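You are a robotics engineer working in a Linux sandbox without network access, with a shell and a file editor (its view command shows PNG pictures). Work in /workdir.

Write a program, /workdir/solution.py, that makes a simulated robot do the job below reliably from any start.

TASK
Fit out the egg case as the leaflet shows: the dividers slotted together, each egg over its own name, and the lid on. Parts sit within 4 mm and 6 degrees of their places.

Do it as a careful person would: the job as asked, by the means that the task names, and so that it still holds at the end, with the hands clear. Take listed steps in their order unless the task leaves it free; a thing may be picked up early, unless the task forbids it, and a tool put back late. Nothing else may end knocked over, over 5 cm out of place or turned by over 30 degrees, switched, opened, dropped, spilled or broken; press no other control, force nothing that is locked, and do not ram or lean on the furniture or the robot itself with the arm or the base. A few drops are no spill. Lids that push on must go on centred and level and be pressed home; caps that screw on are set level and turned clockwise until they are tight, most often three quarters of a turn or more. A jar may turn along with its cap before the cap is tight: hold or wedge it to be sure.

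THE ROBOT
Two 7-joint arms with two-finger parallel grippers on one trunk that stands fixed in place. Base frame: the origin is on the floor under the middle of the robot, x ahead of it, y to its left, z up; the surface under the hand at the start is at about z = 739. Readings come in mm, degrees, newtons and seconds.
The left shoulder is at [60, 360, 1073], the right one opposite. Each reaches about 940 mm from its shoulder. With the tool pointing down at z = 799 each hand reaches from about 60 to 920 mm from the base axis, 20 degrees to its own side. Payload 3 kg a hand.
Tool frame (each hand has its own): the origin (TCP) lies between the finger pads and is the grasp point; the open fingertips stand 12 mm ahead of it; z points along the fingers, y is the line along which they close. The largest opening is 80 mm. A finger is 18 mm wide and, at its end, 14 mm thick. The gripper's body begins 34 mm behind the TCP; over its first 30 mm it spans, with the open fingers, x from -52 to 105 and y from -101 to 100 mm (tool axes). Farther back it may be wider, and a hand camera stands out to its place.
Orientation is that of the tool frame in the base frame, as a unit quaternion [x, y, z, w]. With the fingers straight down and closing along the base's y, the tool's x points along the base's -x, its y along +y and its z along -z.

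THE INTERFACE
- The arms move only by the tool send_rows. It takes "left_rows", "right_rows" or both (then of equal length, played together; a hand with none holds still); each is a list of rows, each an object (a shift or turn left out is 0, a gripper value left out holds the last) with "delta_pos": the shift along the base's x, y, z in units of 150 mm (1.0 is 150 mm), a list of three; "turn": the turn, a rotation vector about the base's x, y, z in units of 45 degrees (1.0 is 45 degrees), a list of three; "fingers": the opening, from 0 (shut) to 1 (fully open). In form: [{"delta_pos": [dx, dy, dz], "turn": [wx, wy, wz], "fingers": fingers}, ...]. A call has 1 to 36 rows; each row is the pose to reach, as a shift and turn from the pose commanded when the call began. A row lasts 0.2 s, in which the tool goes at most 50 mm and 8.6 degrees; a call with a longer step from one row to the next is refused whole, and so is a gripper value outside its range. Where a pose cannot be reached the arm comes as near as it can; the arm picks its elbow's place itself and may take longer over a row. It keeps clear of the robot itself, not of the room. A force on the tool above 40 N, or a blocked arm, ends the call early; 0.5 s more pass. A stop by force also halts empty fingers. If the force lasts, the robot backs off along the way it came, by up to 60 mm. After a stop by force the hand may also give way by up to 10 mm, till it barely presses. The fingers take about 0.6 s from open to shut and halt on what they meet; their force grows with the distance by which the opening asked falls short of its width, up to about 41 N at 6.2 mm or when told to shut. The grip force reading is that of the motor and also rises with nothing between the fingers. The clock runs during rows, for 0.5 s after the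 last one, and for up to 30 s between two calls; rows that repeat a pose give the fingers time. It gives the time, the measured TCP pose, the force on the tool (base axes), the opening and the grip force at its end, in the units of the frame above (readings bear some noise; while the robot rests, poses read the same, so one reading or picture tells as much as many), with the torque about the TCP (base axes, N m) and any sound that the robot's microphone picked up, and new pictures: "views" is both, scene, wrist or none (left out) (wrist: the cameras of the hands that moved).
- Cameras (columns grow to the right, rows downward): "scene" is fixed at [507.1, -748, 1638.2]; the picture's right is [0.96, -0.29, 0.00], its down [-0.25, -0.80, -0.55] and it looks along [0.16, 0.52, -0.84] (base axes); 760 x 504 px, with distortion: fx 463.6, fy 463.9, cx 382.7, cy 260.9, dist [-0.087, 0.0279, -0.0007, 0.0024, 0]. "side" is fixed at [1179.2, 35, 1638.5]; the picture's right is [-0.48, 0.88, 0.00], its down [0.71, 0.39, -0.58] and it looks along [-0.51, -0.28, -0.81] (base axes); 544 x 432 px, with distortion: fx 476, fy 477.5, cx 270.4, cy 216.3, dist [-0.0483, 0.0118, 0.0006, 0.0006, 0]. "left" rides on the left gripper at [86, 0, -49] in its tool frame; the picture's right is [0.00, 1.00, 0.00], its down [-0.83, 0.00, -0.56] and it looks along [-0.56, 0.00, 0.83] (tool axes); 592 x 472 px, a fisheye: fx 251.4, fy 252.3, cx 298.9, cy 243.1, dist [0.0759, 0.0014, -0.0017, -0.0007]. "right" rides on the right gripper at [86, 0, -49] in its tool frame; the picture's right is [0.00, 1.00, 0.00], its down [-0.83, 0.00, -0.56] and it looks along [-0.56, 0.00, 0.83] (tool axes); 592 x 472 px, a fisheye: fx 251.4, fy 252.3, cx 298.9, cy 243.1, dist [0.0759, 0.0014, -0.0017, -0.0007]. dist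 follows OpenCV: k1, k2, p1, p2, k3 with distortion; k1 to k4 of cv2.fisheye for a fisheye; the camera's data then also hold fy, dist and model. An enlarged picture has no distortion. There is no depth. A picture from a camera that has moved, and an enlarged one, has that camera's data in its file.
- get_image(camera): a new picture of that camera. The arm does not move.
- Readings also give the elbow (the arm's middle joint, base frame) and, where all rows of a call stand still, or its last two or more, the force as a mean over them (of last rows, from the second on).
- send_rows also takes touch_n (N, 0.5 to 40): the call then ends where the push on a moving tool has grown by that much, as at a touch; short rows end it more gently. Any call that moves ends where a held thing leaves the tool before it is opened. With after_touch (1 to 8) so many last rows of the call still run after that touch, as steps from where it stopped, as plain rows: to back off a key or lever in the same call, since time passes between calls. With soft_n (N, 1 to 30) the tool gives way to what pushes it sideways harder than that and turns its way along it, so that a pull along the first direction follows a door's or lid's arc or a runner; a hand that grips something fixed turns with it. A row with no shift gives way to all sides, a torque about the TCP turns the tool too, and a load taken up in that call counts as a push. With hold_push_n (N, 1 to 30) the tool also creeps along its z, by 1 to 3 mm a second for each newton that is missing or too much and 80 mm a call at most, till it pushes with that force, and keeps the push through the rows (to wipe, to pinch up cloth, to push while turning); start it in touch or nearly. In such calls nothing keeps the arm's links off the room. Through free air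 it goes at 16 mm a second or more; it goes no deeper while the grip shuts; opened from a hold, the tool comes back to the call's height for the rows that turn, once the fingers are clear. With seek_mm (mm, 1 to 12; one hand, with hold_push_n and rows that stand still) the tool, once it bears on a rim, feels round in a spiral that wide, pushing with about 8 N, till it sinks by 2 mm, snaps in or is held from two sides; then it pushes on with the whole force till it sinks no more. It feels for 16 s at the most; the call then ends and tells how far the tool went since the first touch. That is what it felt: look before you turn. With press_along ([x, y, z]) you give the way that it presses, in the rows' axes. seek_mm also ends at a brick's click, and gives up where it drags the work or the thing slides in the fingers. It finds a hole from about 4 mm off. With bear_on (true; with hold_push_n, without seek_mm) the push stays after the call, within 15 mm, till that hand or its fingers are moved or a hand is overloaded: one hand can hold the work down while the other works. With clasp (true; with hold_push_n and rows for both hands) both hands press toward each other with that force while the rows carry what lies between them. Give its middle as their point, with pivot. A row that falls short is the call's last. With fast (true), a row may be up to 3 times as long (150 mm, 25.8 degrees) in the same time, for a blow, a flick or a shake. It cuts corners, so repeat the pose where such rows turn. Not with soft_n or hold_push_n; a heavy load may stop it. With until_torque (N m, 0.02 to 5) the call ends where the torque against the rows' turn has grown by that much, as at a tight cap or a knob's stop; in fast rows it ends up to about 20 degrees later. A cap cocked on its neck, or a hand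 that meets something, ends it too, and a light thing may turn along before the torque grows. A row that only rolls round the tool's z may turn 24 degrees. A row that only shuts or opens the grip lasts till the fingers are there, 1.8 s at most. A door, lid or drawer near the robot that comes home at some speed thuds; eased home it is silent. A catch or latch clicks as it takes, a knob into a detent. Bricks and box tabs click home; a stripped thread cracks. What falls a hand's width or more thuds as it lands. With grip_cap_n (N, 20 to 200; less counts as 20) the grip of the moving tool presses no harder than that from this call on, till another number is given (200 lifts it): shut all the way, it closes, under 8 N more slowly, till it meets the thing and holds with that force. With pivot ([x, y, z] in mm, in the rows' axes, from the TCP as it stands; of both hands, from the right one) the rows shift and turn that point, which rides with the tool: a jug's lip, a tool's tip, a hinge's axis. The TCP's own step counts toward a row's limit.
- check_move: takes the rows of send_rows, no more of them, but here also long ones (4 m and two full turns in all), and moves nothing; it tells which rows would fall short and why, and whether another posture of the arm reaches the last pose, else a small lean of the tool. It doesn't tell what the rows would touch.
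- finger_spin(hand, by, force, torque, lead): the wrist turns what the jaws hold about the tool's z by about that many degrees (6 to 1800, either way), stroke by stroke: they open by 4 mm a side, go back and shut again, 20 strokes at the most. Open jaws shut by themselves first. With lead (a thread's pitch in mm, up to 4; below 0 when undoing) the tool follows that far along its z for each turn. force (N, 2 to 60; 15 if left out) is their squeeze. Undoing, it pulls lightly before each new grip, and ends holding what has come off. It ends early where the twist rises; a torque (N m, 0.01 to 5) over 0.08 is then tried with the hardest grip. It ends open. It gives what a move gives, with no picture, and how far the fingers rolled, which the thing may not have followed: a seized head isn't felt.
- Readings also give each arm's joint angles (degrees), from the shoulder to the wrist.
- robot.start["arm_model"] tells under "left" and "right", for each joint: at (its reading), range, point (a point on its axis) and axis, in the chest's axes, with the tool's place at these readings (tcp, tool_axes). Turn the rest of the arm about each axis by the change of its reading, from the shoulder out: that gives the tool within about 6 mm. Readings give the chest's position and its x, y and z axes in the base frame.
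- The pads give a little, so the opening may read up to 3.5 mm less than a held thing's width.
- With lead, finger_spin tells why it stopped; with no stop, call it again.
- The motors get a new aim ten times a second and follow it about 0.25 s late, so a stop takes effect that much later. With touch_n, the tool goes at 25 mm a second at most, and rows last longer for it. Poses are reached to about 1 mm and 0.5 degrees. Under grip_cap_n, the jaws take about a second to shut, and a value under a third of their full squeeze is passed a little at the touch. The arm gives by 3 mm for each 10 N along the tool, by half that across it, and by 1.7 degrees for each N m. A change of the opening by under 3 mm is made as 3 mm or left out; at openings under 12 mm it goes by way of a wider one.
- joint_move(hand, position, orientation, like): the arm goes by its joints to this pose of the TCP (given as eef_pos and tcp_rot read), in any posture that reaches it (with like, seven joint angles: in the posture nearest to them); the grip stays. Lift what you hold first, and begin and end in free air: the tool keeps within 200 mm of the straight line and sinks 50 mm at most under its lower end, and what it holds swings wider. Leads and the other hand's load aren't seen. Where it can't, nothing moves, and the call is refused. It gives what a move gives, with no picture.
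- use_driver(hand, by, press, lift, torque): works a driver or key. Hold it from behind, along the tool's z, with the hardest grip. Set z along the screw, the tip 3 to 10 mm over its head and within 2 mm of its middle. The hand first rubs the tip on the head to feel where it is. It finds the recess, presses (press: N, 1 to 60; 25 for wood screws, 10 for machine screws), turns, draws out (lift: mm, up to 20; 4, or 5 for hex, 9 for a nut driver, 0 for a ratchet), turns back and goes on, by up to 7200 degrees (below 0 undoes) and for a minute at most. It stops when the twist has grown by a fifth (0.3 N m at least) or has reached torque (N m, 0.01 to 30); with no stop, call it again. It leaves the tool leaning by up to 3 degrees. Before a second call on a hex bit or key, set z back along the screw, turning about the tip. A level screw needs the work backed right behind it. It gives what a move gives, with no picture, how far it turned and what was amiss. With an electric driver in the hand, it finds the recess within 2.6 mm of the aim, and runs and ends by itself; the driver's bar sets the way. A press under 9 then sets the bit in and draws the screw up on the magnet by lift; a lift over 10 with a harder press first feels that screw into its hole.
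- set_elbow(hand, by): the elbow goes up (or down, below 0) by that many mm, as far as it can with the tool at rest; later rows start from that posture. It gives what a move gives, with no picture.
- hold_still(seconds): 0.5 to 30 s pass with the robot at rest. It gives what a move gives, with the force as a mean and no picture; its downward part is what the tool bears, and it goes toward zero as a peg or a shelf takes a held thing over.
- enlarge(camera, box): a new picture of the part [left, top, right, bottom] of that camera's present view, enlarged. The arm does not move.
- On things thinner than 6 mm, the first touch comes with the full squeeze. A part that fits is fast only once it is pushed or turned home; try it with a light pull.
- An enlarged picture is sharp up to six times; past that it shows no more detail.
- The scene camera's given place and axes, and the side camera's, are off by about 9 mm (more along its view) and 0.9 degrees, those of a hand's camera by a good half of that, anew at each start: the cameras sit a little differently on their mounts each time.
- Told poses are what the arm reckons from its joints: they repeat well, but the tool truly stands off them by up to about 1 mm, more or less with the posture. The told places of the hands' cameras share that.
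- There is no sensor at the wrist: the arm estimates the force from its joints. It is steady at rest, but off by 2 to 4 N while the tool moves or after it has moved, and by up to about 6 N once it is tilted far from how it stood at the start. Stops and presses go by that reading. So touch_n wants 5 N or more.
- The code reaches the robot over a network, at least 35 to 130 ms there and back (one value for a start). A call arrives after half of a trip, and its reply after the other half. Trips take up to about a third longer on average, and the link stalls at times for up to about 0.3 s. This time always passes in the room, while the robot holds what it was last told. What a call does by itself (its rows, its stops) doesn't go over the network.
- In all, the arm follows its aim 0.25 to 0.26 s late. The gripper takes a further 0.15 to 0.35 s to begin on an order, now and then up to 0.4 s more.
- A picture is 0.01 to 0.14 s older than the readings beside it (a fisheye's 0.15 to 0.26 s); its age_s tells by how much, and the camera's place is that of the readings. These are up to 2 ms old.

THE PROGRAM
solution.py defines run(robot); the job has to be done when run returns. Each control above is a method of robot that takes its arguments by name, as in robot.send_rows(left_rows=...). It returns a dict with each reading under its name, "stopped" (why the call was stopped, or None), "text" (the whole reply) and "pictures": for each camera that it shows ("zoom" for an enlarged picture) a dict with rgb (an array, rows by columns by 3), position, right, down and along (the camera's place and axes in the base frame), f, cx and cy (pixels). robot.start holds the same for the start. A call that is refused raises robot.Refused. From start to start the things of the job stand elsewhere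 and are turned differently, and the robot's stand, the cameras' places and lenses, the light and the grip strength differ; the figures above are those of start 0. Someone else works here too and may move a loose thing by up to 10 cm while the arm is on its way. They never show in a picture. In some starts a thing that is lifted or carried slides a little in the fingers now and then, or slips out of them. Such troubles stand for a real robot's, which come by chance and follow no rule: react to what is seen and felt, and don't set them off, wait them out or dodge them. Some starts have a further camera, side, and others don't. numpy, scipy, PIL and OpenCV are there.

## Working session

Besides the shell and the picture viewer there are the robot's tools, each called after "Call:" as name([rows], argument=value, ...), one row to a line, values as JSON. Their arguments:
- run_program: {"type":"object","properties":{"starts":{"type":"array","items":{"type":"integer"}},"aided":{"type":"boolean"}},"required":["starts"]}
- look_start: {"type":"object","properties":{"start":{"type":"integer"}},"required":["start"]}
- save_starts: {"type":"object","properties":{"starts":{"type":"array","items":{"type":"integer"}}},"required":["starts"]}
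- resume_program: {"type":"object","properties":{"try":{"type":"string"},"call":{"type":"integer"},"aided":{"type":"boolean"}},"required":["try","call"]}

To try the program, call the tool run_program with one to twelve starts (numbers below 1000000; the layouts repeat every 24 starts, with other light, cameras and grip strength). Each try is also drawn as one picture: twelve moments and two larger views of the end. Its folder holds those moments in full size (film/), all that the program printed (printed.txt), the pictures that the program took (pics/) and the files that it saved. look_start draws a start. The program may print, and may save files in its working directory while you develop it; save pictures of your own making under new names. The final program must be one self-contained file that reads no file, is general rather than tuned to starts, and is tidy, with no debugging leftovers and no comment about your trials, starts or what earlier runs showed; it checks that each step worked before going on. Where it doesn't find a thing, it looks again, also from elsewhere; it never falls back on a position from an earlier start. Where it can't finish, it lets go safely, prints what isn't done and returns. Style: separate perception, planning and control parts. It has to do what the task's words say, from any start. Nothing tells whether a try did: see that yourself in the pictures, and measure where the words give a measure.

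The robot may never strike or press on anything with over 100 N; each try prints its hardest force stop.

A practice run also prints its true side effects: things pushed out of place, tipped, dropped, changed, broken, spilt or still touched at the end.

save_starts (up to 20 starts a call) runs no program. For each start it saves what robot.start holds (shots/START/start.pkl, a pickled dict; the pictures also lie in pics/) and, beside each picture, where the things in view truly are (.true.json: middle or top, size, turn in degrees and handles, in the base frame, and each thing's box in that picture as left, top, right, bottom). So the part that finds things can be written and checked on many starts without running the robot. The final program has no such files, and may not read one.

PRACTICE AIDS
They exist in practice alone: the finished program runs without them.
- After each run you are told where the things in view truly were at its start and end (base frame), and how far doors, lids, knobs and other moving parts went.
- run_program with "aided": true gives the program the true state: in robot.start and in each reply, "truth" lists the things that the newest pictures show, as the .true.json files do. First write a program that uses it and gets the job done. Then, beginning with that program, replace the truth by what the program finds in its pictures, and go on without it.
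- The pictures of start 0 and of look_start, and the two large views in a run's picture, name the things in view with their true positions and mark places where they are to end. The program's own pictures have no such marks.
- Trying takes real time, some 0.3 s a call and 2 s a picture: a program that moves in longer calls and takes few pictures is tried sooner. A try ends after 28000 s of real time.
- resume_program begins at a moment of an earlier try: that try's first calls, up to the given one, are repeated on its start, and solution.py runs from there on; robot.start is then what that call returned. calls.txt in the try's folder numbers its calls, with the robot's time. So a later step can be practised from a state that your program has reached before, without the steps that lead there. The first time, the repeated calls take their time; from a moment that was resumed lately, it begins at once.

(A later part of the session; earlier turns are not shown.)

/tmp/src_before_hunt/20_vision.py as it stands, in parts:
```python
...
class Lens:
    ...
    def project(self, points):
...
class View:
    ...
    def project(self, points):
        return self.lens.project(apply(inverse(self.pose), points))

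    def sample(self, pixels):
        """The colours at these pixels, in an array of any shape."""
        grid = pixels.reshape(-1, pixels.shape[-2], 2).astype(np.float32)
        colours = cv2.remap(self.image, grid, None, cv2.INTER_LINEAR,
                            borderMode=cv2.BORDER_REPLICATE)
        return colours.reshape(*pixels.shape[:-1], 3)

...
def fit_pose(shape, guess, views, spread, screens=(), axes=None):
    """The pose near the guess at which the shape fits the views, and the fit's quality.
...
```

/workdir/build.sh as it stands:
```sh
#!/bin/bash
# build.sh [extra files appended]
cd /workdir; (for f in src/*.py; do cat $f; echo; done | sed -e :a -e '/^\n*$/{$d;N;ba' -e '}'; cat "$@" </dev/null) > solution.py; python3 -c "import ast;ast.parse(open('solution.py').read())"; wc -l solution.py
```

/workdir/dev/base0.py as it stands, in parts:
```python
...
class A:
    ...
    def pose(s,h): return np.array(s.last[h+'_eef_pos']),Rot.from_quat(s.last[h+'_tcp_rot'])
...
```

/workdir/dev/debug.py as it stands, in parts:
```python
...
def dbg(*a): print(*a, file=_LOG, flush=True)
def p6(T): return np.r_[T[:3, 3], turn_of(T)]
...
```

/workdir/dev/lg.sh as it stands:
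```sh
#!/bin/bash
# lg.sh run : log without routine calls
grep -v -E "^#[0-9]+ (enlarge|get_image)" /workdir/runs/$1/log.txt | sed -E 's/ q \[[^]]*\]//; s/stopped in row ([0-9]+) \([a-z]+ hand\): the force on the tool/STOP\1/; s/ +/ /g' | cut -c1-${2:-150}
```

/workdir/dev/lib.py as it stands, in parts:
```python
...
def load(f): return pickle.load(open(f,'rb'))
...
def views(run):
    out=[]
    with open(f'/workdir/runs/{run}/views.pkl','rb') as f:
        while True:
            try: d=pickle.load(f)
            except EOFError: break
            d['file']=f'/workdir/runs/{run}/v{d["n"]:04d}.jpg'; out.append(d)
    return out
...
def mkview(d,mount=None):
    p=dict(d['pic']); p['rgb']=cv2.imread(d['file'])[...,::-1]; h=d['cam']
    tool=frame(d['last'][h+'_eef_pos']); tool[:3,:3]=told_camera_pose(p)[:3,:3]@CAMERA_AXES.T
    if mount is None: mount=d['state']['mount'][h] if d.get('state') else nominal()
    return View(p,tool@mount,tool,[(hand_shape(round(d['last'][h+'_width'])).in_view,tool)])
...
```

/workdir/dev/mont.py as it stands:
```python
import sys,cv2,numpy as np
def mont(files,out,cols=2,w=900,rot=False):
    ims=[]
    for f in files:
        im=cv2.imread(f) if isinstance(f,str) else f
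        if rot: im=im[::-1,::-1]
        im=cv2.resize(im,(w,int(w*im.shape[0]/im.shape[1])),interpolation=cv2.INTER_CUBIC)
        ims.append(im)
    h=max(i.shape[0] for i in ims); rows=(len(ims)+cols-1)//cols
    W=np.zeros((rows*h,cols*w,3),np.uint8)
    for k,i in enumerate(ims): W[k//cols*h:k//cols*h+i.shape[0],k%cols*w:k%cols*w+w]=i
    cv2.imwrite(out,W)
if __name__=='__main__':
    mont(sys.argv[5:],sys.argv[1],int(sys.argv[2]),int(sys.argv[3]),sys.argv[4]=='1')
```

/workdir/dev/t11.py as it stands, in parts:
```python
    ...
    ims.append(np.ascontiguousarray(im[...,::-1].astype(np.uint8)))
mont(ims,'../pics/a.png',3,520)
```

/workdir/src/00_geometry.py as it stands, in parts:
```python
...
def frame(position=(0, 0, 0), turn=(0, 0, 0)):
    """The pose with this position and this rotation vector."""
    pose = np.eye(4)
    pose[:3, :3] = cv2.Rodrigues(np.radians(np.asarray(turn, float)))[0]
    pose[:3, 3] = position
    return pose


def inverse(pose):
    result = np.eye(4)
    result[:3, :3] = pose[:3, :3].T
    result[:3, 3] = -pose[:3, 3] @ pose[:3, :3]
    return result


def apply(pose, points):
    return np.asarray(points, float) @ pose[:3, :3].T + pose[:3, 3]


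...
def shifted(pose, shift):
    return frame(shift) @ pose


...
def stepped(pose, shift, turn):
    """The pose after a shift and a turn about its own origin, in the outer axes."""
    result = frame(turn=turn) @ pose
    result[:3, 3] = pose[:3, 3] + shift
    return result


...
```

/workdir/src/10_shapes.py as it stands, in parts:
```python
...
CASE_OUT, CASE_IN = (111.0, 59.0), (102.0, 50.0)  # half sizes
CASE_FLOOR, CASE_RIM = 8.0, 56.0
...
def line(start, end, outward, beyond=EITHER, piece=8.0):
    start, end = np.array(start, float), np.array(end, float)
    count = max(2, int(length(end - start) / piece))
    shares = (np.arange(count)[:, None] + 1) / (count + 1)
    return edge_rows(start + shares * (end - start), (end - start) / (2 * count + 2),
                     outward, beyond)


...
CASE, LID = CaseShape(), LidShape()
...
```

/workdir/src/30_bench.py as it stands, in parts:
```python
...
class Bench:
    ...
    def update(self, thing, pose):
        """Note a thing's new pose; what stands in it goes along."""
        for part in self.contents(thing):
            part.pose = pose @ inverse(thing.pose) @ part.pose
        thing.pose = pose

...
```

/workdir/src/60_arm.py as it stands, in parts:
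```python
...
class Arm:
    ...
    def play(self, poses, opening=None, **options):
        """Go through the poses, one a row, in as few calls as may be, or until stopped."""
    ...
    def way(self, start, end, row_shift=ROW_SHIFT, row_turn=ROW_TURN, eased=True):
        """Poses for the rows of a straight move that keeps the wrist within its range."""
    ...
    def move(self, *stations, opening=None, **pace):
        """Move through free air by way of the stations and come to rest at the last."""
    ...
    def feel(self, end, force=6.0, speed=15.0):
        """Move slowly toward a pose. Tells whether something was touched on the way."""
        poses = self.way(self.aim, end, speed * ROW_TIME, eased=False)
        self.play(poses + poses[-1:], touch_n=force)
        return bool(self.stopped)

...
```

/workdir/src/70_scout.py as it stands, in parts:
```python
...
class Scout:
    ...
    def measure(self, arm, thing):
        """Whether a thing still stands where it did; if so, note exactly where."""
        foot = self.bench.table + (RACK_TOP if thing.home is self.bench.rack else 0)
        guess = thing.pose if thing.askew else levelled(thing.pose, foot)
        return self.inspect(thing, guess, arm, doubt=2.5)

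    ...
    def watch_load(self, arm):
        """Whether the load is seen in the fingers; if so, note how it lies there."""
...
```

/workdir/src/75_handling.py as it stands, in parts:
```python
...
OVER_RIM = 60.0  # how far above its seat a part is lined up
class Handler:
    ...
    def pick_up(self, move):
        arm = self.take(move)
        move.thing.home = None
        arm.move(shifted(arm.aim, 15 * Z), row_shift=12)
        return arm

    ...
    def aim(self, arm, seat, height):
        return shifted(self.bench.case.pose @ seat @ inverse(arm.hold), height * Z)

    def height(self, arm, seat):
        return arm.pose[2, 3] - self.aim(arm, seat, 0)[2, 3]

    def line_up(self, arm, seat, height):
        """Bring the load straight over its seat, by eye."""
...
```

View /workdir/pics/a.png

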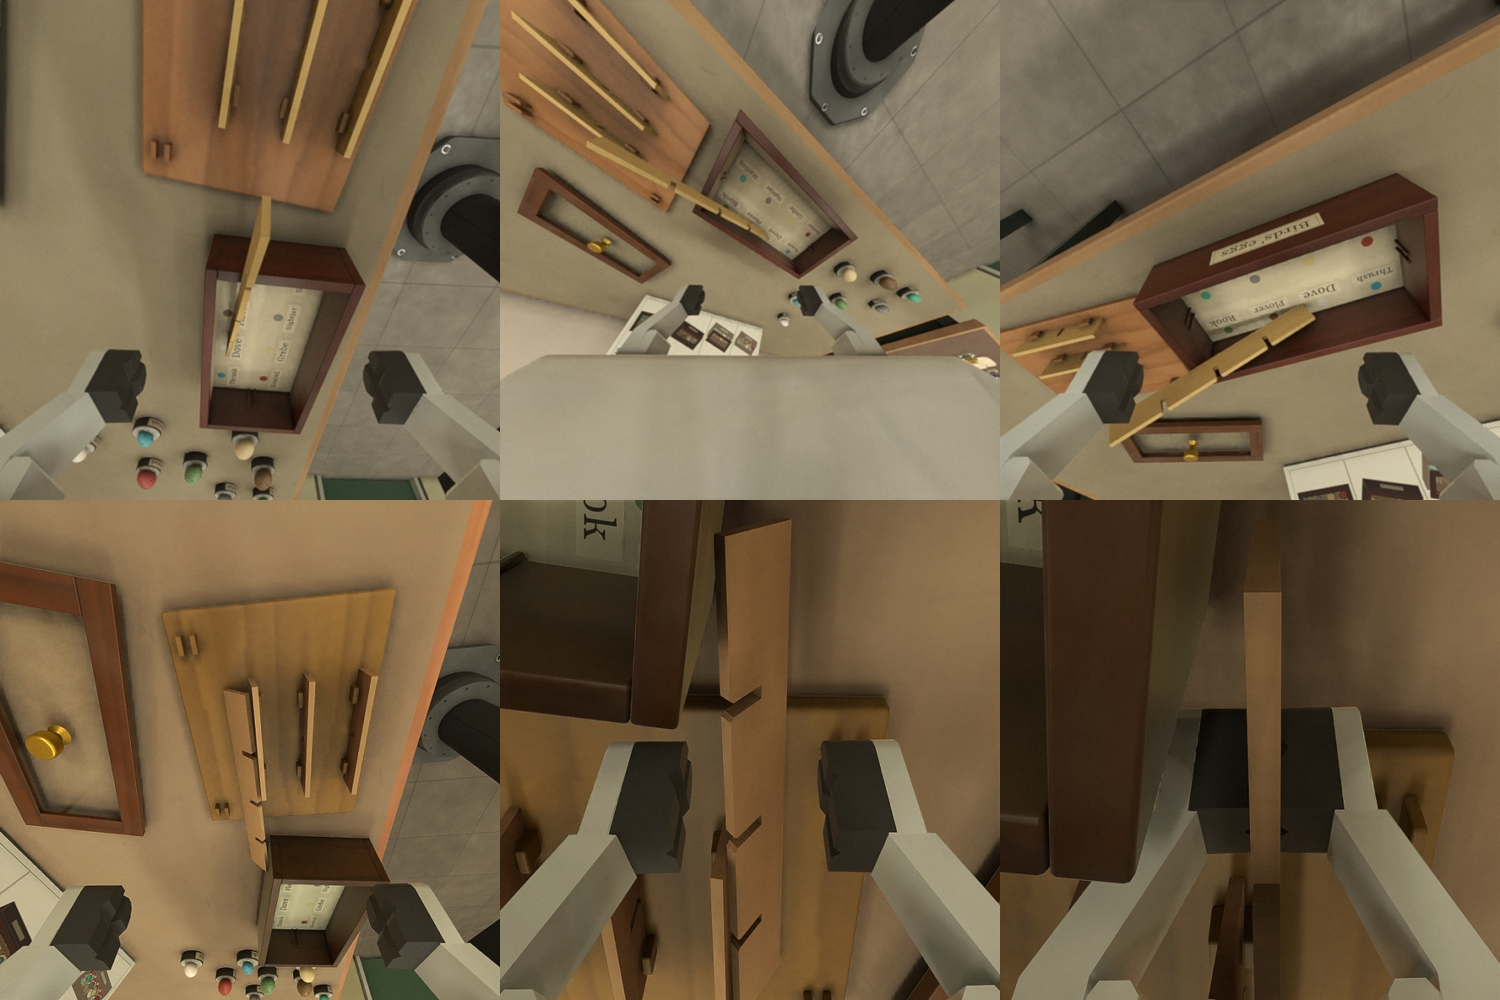

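```bash
cd /workdir/dev && cat > t32.py <<'E'
from lib import *
ims=[]
for run in ('017_start18','016_start13','016_start21','016_start10'):
    vs=views(run); st=vs[12]['state']; case=st['things']['case'][0]
    for d in vs[2:5]+vs[6:9]:
        v=mkview(d,st['mount'][d['cam']]); eye=apply(inverse(case),v.pose[:3,3]); s=-np.sign(eye[0])
        if abs(eye[0])<60: continue
        c,q=fit_pose(CASE,case,[v],(2,2,1,0,0,1))
        g=np.mgrid[60:0:-0.2,-25:25:0.2]; P=np.stack([0*g[0]+s*102,g[1],g[0]],-1)
        im=v.sample(v.project(apply(c,P))); im=255*np.clip(im/np.percentile(im[30:230],99)*0.9,0,1)**0.9
        im=np.ascontiguousarray(im[...,::-1].astype(np.uint8))
        for z in range(0,60,10): cv2.line(im,(0,300-5*z),(12,300-5*z),(0,255,0))
        for y in range(-20,21,10): cv2.line(im,(125+5*y,290),(125+5*y,300),(0,255,0))
        cv2.putText(im,str(np.round(eye*(s,1,1)).astype(int)),(15,15),0,.45,(255,255,255)); ims.append(im)
ims=ims[:12]; cv2.imwrite('../pics/a.png',np.vstack([np.hstack(ims[:6]),np.hstack((ims[6:]+ims)[:6])]))
E
python3 t32.py
```

```text
(no output)
```

View /workdir/pics/a.png

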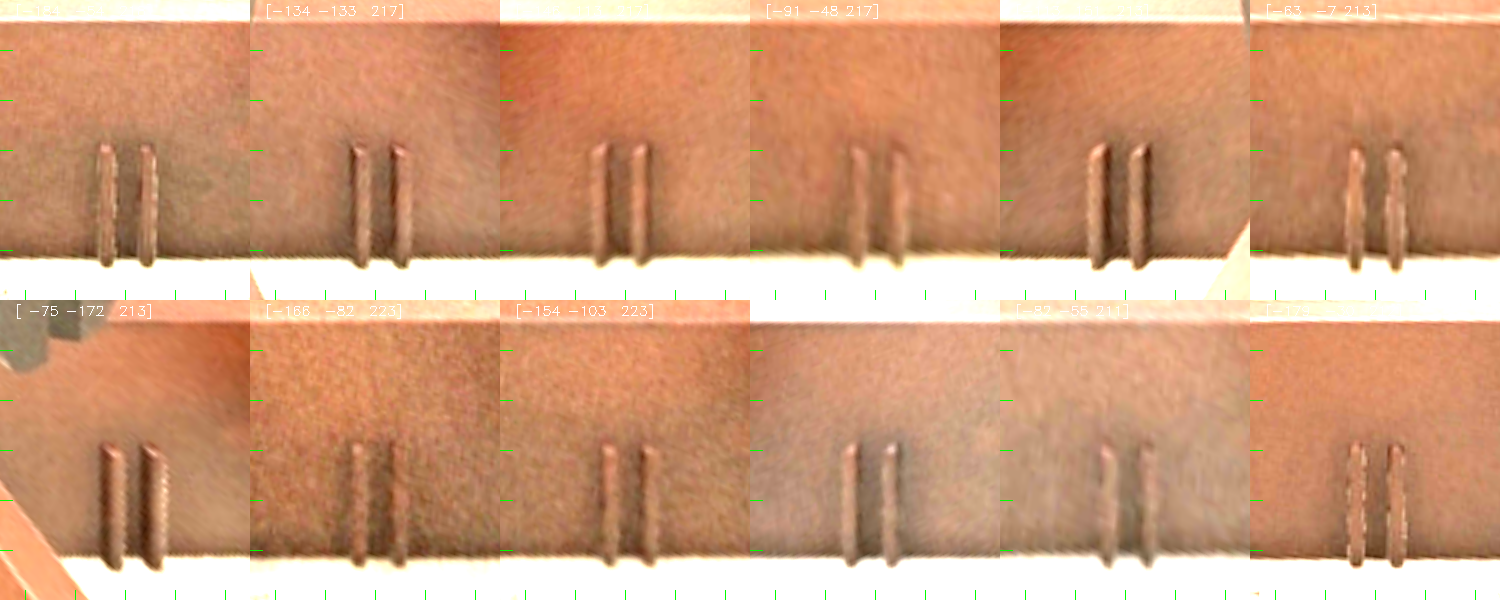

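```bash
cd /workdir && for r in runs/01[2-6]_*; do echo -n "$(basename $r): "; awk '/^== move long/{f=1} /^== move (middle)/{f=0} f&&/^sunk/{printf "%s ", $3} f&&/^miss/{printf "| "}' $r/log.txt; echo -n "   SHORT: "; awk '/^== move (middle)/{f=1} /^== move [a-z]+ egg/{f=0} f&&/^sunk/{printf "%.0f ", $3} f&&/^miss/{printf "| "}' $r/log.txt; echo; done | cut -c1-330; dev/lg.sh 016_start13 130 | awk '/^== move long/{f=1} f' | grep -v ' off' | sed -n 8,34p
```

```text
012_start0: | 28.17 21.57 18.97 18.97 | 1.09    SHORT: | 1 | 1 | 1 
012_start1: | 1.07    SHORT: | 1 
012_start19: | 0.94    SHORT: | 0 | 1 | 1 
012_start2:    SHORT: 
012_start3: | 0.05    SHORT: | 1 | 0 | 1 
012_start4: | -0.72    SHORT: | 0 | 0 | 0 
012_start6: | 39.0 34.7 31.8 30.3 | 0.54    SHORT: | 37 0 | 0 | 10 0 
012_start7: | -0.4    SHORT: | 1 | 1 | 0 
012_start8: | 6.75 6.65 6.65 | 13.74 7.14 7.04 6.94 | -0.72    SHORT: | 0 | 11 0 | 1 
012_start9: | 18.1 18.2 14.7 | 16.39 16.49 14.49 | -0.19    SHORT: | 0 | 1 | 0 
013_start0:    SHORT: 
014_start1: | -0.1    SHORT: 
014_start16: | -0.95    SHORT: 
014_start19: | 0.3    SHORT: | 0 | 12 12 12 | 15 14 14 | 13 12 12 
014_start22: | -0.25    SHORT: | 1 | 12 12 12 | 12 12 12 | 16 12 12 12 
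014_start6: | -0.69    SHORT: | 11 1 | 12 12 12 | 12 12 12 | 23 12 12 12 
014_start8: | 1.52    SHORT: 
015_start6: | 29.15 15.75 14.95 -0.25    SHORT: | 11 0 | 1 | 47 0 
015_start8: | 1.25    SHORT: | 0 | 47 1 | 0 
016_start10: | 2.45    SHORT: | 1 | 0 | 1 
016_start11: | 31.08 28.58 16.58 15.88 3.28    SHORT: | 47 2 | 48 1 | 48 1 
016_start12:    SHORT: 
016_start13: | 34.06 32.66 17.16 17.06 16.96 | 31.98 30.38 29.08 | 34.17 33.37 17.57 17.57 17.57 | 33.77 33.17 17.97 17.87 17.87 | 35.7 35.1 34.5 | 32.98 32.08 29.28 | 33.64 32.74 30.94 | 34.15 32.55 17.85 17.75 17.75 | 32.86 32.06 16.16 15.56 -0.94    SHORT: | 1 | 1 | 1 
016_start14: | 30.96 30.16 17.96 17.86 17.86 | 3.67 0.87    SHORT: | 48 1 | 1 | 0 
016_start15: | -0.22    SHORT: | 31 12 1 | 12 1 | 0 
016_start16: | 1.04    SHORT: | 0 | -0 | 3 
016_start17: | 33.95 33.45 32.65 | 38.14 1.54    SHORT: | 1 | 0 | 0 
016_start18: | 0.06    SHORT: 
016_start20: | 12.22 3.42    SHORT: | 1 | 0 | 0 
016_start21: | 33.78 -0.22    SHORT: | 1 | 1 | 0 
016_start22: | 30.19 2.39    SHORT: | 12 1 | 1 | 4 2 
#55 98.2 r 5 [777.8, -316.7, 779.0] F [-1.7, 0.0, 0.4] w 3.7 
#56 102.5 r 18 [646.7, 25.3, 824.7] F [0.2, 0.0, -0.7] w 3.7 
hold long divider [ 0.29 -0.07 0.07 0. 0.11 -0.31] 0.78 [ 0.13 -0.05 -0.61 -0. -0.95 -0.33] 0.80
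inspect case [ 0.02 -0.39 -0.27 0. 0. 0.02] 0.81
miss [-0.07 -0.64 -0.44] [ 0.22 -0.39 0.23]
#59 109.5 r 30 [647.1, 28.5, 806.8] F [-0.2, -3.0, 1.6] w 3.7 
#60 111.3 r 21 {'touch_n': 6.0} [647.2, 28.0, 799.2] F [1.4, -0.5, 0.1] w 3.7 STOP6 changed by as much as was asked; the commanded
sunk True 34.06 [ 1.11 -0.86 0. ] [-0.24 -0.19 0.18]
WIGGLE
#61 119.1 r 36 [646.1, 28.8, 798.0] F [-2.0, -1.5, 3.6] w 3.7 
#62 120.2 r 17 {'touch_n': 6.0} [646.0, 28.8, 797.8] F [0.1, 1.0, 0.6] w 3.7 STOP3 changed by as much as was asked; the commanded 
sunk True 32.66 [-0.09 -0.06 0. ] [-0.26 -0.03 -0.14]
WIGGLE
#63 128.1 r 36 [646.6, 29.3, 796.3] F [-1.1, 0.5, -0.7] w 3.7 
#64 130.4 r 17 {'touch_n': 6.0} [646.0, 29.2, 782.3] F [-0.3, 1.8, 0.0] w 3.7 STOP9 changed by as much as was asked; the commanded
sunk True 17.16 [-0.09 0.34 0. ] [ 0.33 -0.21 -0.14]
WIGGLE
#65 138.2 r 36 [646.2, 29.3, 782.2] F [-1.7, 0.7, 4.9] w 3.9 
#66 139.4 r 10 {'touch_n': 6.0} [646.1, 29.3, 782.2] F [0.0, 1.7, 1.0] w 3.9 STOP3 changed by as much as was asked; the commanded 
sunk True 17.06 [0.01 0.44 0. ] [ 0.04 0.17 -0.07]
WIGGLE
#67 147.2 r 36 [646.1, 29.5, 782.1] F [-2.1, -0.2, 4.4] w 3.7 
#68 148.3 r 10 {'touch_n': 6.0} [646.1, 29.5, 782.1] F [-0.2, 1.2, 0.4] w 3.7 STOP3 changed by as much as was asked; the commanded
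sunk True 16.96 [0.01 0.64 0. ] [ 0.15 -0.06 0.18]
#69 150.7 r 9 [646.5, 28.9, 827.5] F [0.0, 0.3, 0.1] w 3.9 
#70 152.0 r 4 [646.5, 28.7, 826.1] F [0.3, 0.4, 0.6] w 3.7 
hold long divider [ 1.26 -0.01 -0.18 0. -1.31 0.01] 0.78 [ 2.34 -0.01 -1.18 0. -0.75 0.01] 0.81
```

```bash
cd /workdir && cat > dev/x1.py <<'E'

def _dip(self, arm, seat, back):
    case, edge = self.bench.case, frame((-CASE_IN[0], 0, CASE_RIM))
    def station(push, depth, tilt):
        level = shifted(seat, (CASE_RIM - CASE_FLOOR - depth) * Z)
        return case.pose @ edge @ frame(-push * X, -tilt * Y) @ inverse(edge) @ level
    stations = [station(-3, -6, 5), station(-3, 7, 5), station(1.5, 7, 5), station(3.5, 7, 0), station(3.5 - back, 7, 0)]
    arm.move(*(each @ inverse(arm.hold) for each in stations), row_shift=3, row_turn=1)
    self.bench.update(case, case.pose @ frame((back - 3.5) * X))
def _helix(self, arm, seat, amp, turn, period, step, force):
    poses = arm.way(arm.aim, self.aim(arm, seat, -5), step, eased=False)
    ph = np.arange(len(poses)) * 2 * np.pi / period
    arm.play([stepped(p, amp * np.r_[np.cos(a), np.sin(a), 0], turn * np.sin(0.6 * a) * Z) for p, a in zip(poses, ph)], touch_n=force)
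def _slot(self, move, seat):
    arm = self.pick_up(move); case = self.bench.case
    for trial in range(16):
        s = trial % 4
        self.line_up(arm, seat, OVER_RIM)
        _dip(self, arm, seat, 1.0)
        note = ''
        if s == 1:
            self.scout.watch_load(arm); self.scout.measure(arm, case)
            note = p6(inverse(case.pose @ seat) @ arm.load.pose)
            arm.move(self.aim(arm, seat, 41))
        hs = []
        for k in range(3):
            if s < 2: arm.feel(self.aim(arm, seat, -6), speed=12)
            elif s == 2: _helix(self, arm, seat, 1.2, 0.3, 5, 0.7, 10)
            else: _helix(self, arm, seat, 0.6, 0.2, 4, 1.3, 10)
            hs.append(round(self.height(arm, seat), 1))
            if hs[-1] < 3.5: break
        h0 = arm.hold
        self.scout.watch_load(arm); self.scout.measure(arm, case)
        dbg('TRIAL', s, *hs, 'rel', p6(inverse(case.pose @ seat) @ arm.load.pose), 'piv', p6(arm.hold @ inverse(h0))[4].round(1), note)
        arm.move(self.aim(arm, seat, OVER_RIM), row_shift=8)
    raise _Abort
Handler.slot_in = _slot
E
./build.sh dev/debug.py dev/x1.py
```

```text
2333 solution.py
```

Call:
run_program(starts=[13,14], aided=true)

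```text
start 13: the program ran to its end; ended at 442 s after 216 calls; force stops 0; side effects: eg long is still touched; picture: runs/018_start13/film.png
truly, at the start (base frame, mm): egg case middle [729.0, 8.0, 765.0], turned -50.0 degrees; long divider middle [778.0, -317.0, 757.0], turned -93.0 degrees; short divider middle [658.0, -310.0, 757.0], turned -93.0 degrees; short divider middle [698.0, -312.0, 757.0], turned -93.0 degrees; short divider middle [738.0, -315.0, 757.0], turned -93.0 degrees; boxed thrush egg middle [728.0, 205.0, 753.0], turned -80.0 degrees; boxed dove egg middle [800.0, 219.0, 754.0], turned -75.0 degrees; boxed plover egg middle [660.0, 282.0, 757.0], turned -83.0 degrees; boxed rook egg middle [720.0, 300.0, 757.0], turned -89.0 degrees; boxed kestrel egg middle [779.0, 316.0, 756.0], turned -82.0 degrees; boxed grebe egg middle [601.0, 205.0, 756.0], turned -110.0 degrees; boxed nightjar egg middle [721.0, 373.0, 754.0], turned -79.0 degrees; boxed starling egg middle [582.0, 343.0, 754.0], turned -122.0 degrees; glazed lid middle [894.0, -262.0, 754.0], turned -82.0 degrees; divider rack middle [718.0, -313.0, 746.0], turned -93.0 degrees
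truly, at the end (base frame, mm): egg case middle [636.0, 84.0, 765.0], turned -78.0 degrees; long divider middle [634.0, 82.0, 814.0], turned -78.0 degrees; short divider middle [658.0, -310.0, 757.0], turned -93.0 degrees; short divider middle [698.0, -312.0, 757.0], turned -93.0 degrees; short divider middle [738.0, -315.0, 757.0], turned -93.0 degrees; boxed thrush egg middle [728.0, 205.0, 753.0], turned -80.0 degrees; boxed dove egg middle [800.0, 219.0, 754.0], turned -75.0 degrees; boxed plover egg middle [660.0, 282.0, 757.0], turned -83.0 degrees; boxed rook egg middle [720.0, 300.0, 757.0], turned -89.0 degrees; boxed kestrel egg middle [779.0, 316.0, 756.0], turned -82.0 degrees; boxed grebe egg middle [600.0, 211.0, 756.0], turned -111.0 degrees; boxed nightjar egg middle [721.0, 373.0, 754.0], turned -79.0 degrees; boxed starling egg middle [582.0, 343.0, 754.0], turned -122.0 degrees; glazed lid middle [894.0, -262.0, 754.0], turned -82.0 degrees; egg case leaflet middle [979.0, 166.0, 870.0], turned -82.0 degrees; divider rack middle [718.0, -313.0, 746.0], turned -93.0 degrees
aborted

start 14: the program ran to its end; ended at 429 s after 209 calls; force stops 0; side effects: eg long is still touched; picture: runs/018_start14/film.png
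truly, at the start (base frame, mm): egg case middle [714.0, 118.0, 767.0], turned -93.0 degrees; long divider middle [767.0, -165.0, 759.0], turned -81.0 degrees; short divider middle [648.0, -184.0, 759.0], turned -81.0 degrees; short divider middle [688.0, -178.0, 759.0], turned -81.0 degrees; short divider middle [727.0, -172.0, 759.0], turned -81.0 degrees; boxed thrush egg middle [694.0, 291.0, 755.0], turned -66.0 degrees; boxed dove egg middle [849.0, 296.0, 756.0], turned -75.0 degrees; boxed plover egg middle [557.0, 352.0, 759.0], turned -47.0 degrees; boxed rook egg middle [779.0, 298.0, 759.0], turned -75.0 degrees; boxed kestrel egg middle [757.0, 357.0, 758.0], turned -70.0 degrees; boxed grebe egg middle [651.0, 365.0, 758.0], turned -43.0 degrees; boxed nightjar egg middle [734.0, 477.0, 756.0], turned -37.0 degrees; boxed starling egg middle [591.0, 468.0, 756.0], turned -96.0 degrees; glazed lid middle [876.0, -175.0, 756.0], turned -73.0 degrees
truly, at the end (base frame, mm): egg case middle [633.0, 141.0, 767.0], turned -84.0 degrees; long divider middle [633.0, 142.0, 815.0], turned -84.0 degrees; short divider middle [648.0, -184.0, 759.0], turned -81.0 degrees; short divider middle [688.0, -178.0, 759.0], turned -81.0 degrees; short divider middle [727.0, -172.0, 759.0], turned -81.0 degrees; boxed thrush egg middle [694.0, 291.0, 755.0], turned -66.0 degrees; boxed dove egg middle [849.0, 296.0, 756.0], turned -75.0 degrees; boxed plover egg middle [557.0, 352.0, 759.0], turned -47.0 degrees; boxed rook egg middle [779.0, 298.0, 759.0], turned -75.0 degrees; boxed kestrel egg middle [757.0, 357.0, 758.0], turned -70.0 degrees; boxed grebe egg middle [651.0, 365.0, 758.0], turned -43.0 degrees; boxed nightjar egg middle [734.0, 477.0, 756.0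], turned -37.0 degrees; boxed starling egg middle [591.0, 468.0, 756.0], turned -96.0 degrees; glazed lid middle [876.0, -175.0, 756.0], turned -73.0 degrees; divider rack middle [708.0, -175.0, 748.0], turned -81.0 degrees; egg case leaflet middle [1076.0, 125.0, 872.0], turned -98.0 degrees
aborted
```

```bash
cd /workdir && for r in runs/018_*; do echo $r; grep -E "^(TRIAL|SETB)" $r/log.txt | sort -s -k2,2 | sed -E 's/ +/ /g'; done
```

```text
runs/018_start13
TRIAL 0 -0.5 rel [-0.43 -0.02 -0.11 0.1 0.86 0.07] piv -0.8 
TRIAL 0 0.3 rel [0.34 0.49 0.1 0.06 0.59 0.01] piv -0.3 
TRIAL 0 33.5 33.4 33.3 rel [-0.56 0.36 35.6 0.12 6.16 0.23] piv -6.2 
TRIAL 0 4.0 3.9 3.9 rel [2.11 0.1 4.13 0.45 0.58 0.14] piv -0.5 
TRIAL 1 0.0 rel [ 0.19 0.09 -0.03 -0.02 0.27 0.2 ] piv -0.2 [-0.15 -0.14 41.93 -0.01 0.27 0.05]
TRIAL 1 0.6 rel [0.32 0.3 0.4 0.15 0.42 0.11] piv -0.4 [ 0.26 0.12 40.83 -0.16 0.51 0.09]
TRIAL 1 3.5 3.4 rel [ 1.09 0.26 3.55 -0.18 1.04 0.02] piv -0.7 [ 0.31 0.53 41.21 0.21 0.09 -0.12]
TRIAL 1 32.9 24.0 23.3 rel [ 1.95 0.38 18.78 0.08 0.85 -0.13] piv -1.0 [ 1.47 0.32 40.91 -0.25 0.16 -0.08]
TRIAL 2 0.3 rel [ 1.03 0.43 -0.01 -0.06 0.25 0.04] piv -0.0 
TRIAL 2 0.5 rel [ 1.14 0.23 0.21 0.01 0.53 -0.1 ] piv -0.5 
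TRIAL 2 3.2 rel [ 1.95 0.18 3.43 0.17 0.94 -0.1 ] piv -0.8 
TRIAL 2 24.1 1.4 rel [ 1.64 0.25 1.41 -0.03 0.28 -0.09] piv -0.1 
TRIAL 3 0.6 rel [ 1.1 -0.13 0.5 0.25 0.39 -0.19] piv -0.5 
TRIAL 3 0.2 rel [ 0.46 0.24 0.17 0.14 0.53 -0.14] piv -0.3 
TRIAL 3 3.3 rel [1.38 0.48 3.6 0.06 0.86 0. ] piv -0.7 
TRIAL 3 1.2 rel [ 0.84 0.22 1.57 -0.11 0.18 0.13] piv -0.2 
runs/018_start14
TRIAL 0 -0.2 rel [ 0.13 0.21 -0.26 -0.01 0.75 0.1 ] piv -0.5 
TRIAL 0 0.5 rel [ 0.45 0.15 0.54 0.18 0.35 -0.05] piv -0.5 
TRIAL 0 1.5 rel [ 1.19 0.12 1.59 -0.14 0.05 0.11] piv -0.5 
TRIAL 0 1.1 rel [ 1.29 0.06 0.79 0.16 -0.88 -0.15] piv 0.5 
TRIAL 1 0.5 rel [-0.06 0.32 0.58 0.07 0.24 -0.02] piv -0.0 [-0.17 0.63 40.93 0.06 0.2 -0.2 ]
TRIAL 1 31.7 30.8 30.5 rel [ 2.2 0.75 30.08 0.13 0.98 0.11] piv -1.0 [ 0.52 0.17 40.86 0.04 0.4 -0.05]
TRIAL 1 31.5 31.0 30.5 rel [ 2.6 0.49 29.59 0.08 0.66 0. ] piv -0.6 [ 1.18 -0.03 40.6 -0.02 0.5 0.01]
TRIAL 1 33.7 33.6 33.5 rel [ 2.11 0.93 33.5 0.15 1.3 0.34] piv -1.1 [ 1.11 -0.25 41.11 -0.32 0.71 0.04]
TRIAL 2 0.0 rel [0.87 0.43 0.19 0.09 0.51 0.01] piv -0.5 
TRIAL 2 0.7 rel [ 1.37 0.07 0.99 0.06 0.1 -0.06] piv -0.4 
TRIAL 2 0.5 rel [ 2.24 0.09 0.28 -0.05 -0.95 -0.16] piv 0.7 
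TRIAL 2 0.4 rel [ 1.86 -0.13 0.14 -0. -0.86 -0.04] piv 0.6 
TRIAL 3 0.3 rel [ 0.64 0.38 0.45 -0.04 0.31 0. ] piv -0.6 
TRIAL 3 1.0 rel [ 0.91 -0.13 1.2 0.1 -0.02 -0.14] piv -0.4 
TRIAL 3 12.7 4.8 3.3 rel [ 1.91 0.54 3.14 0.33 -0.32 0.03] piv -0.3 
TRIAL 3 0.3 rel [ 2.14 -0.28 1.99 0.23 -0.56 -0.11] piv 0.1 
```

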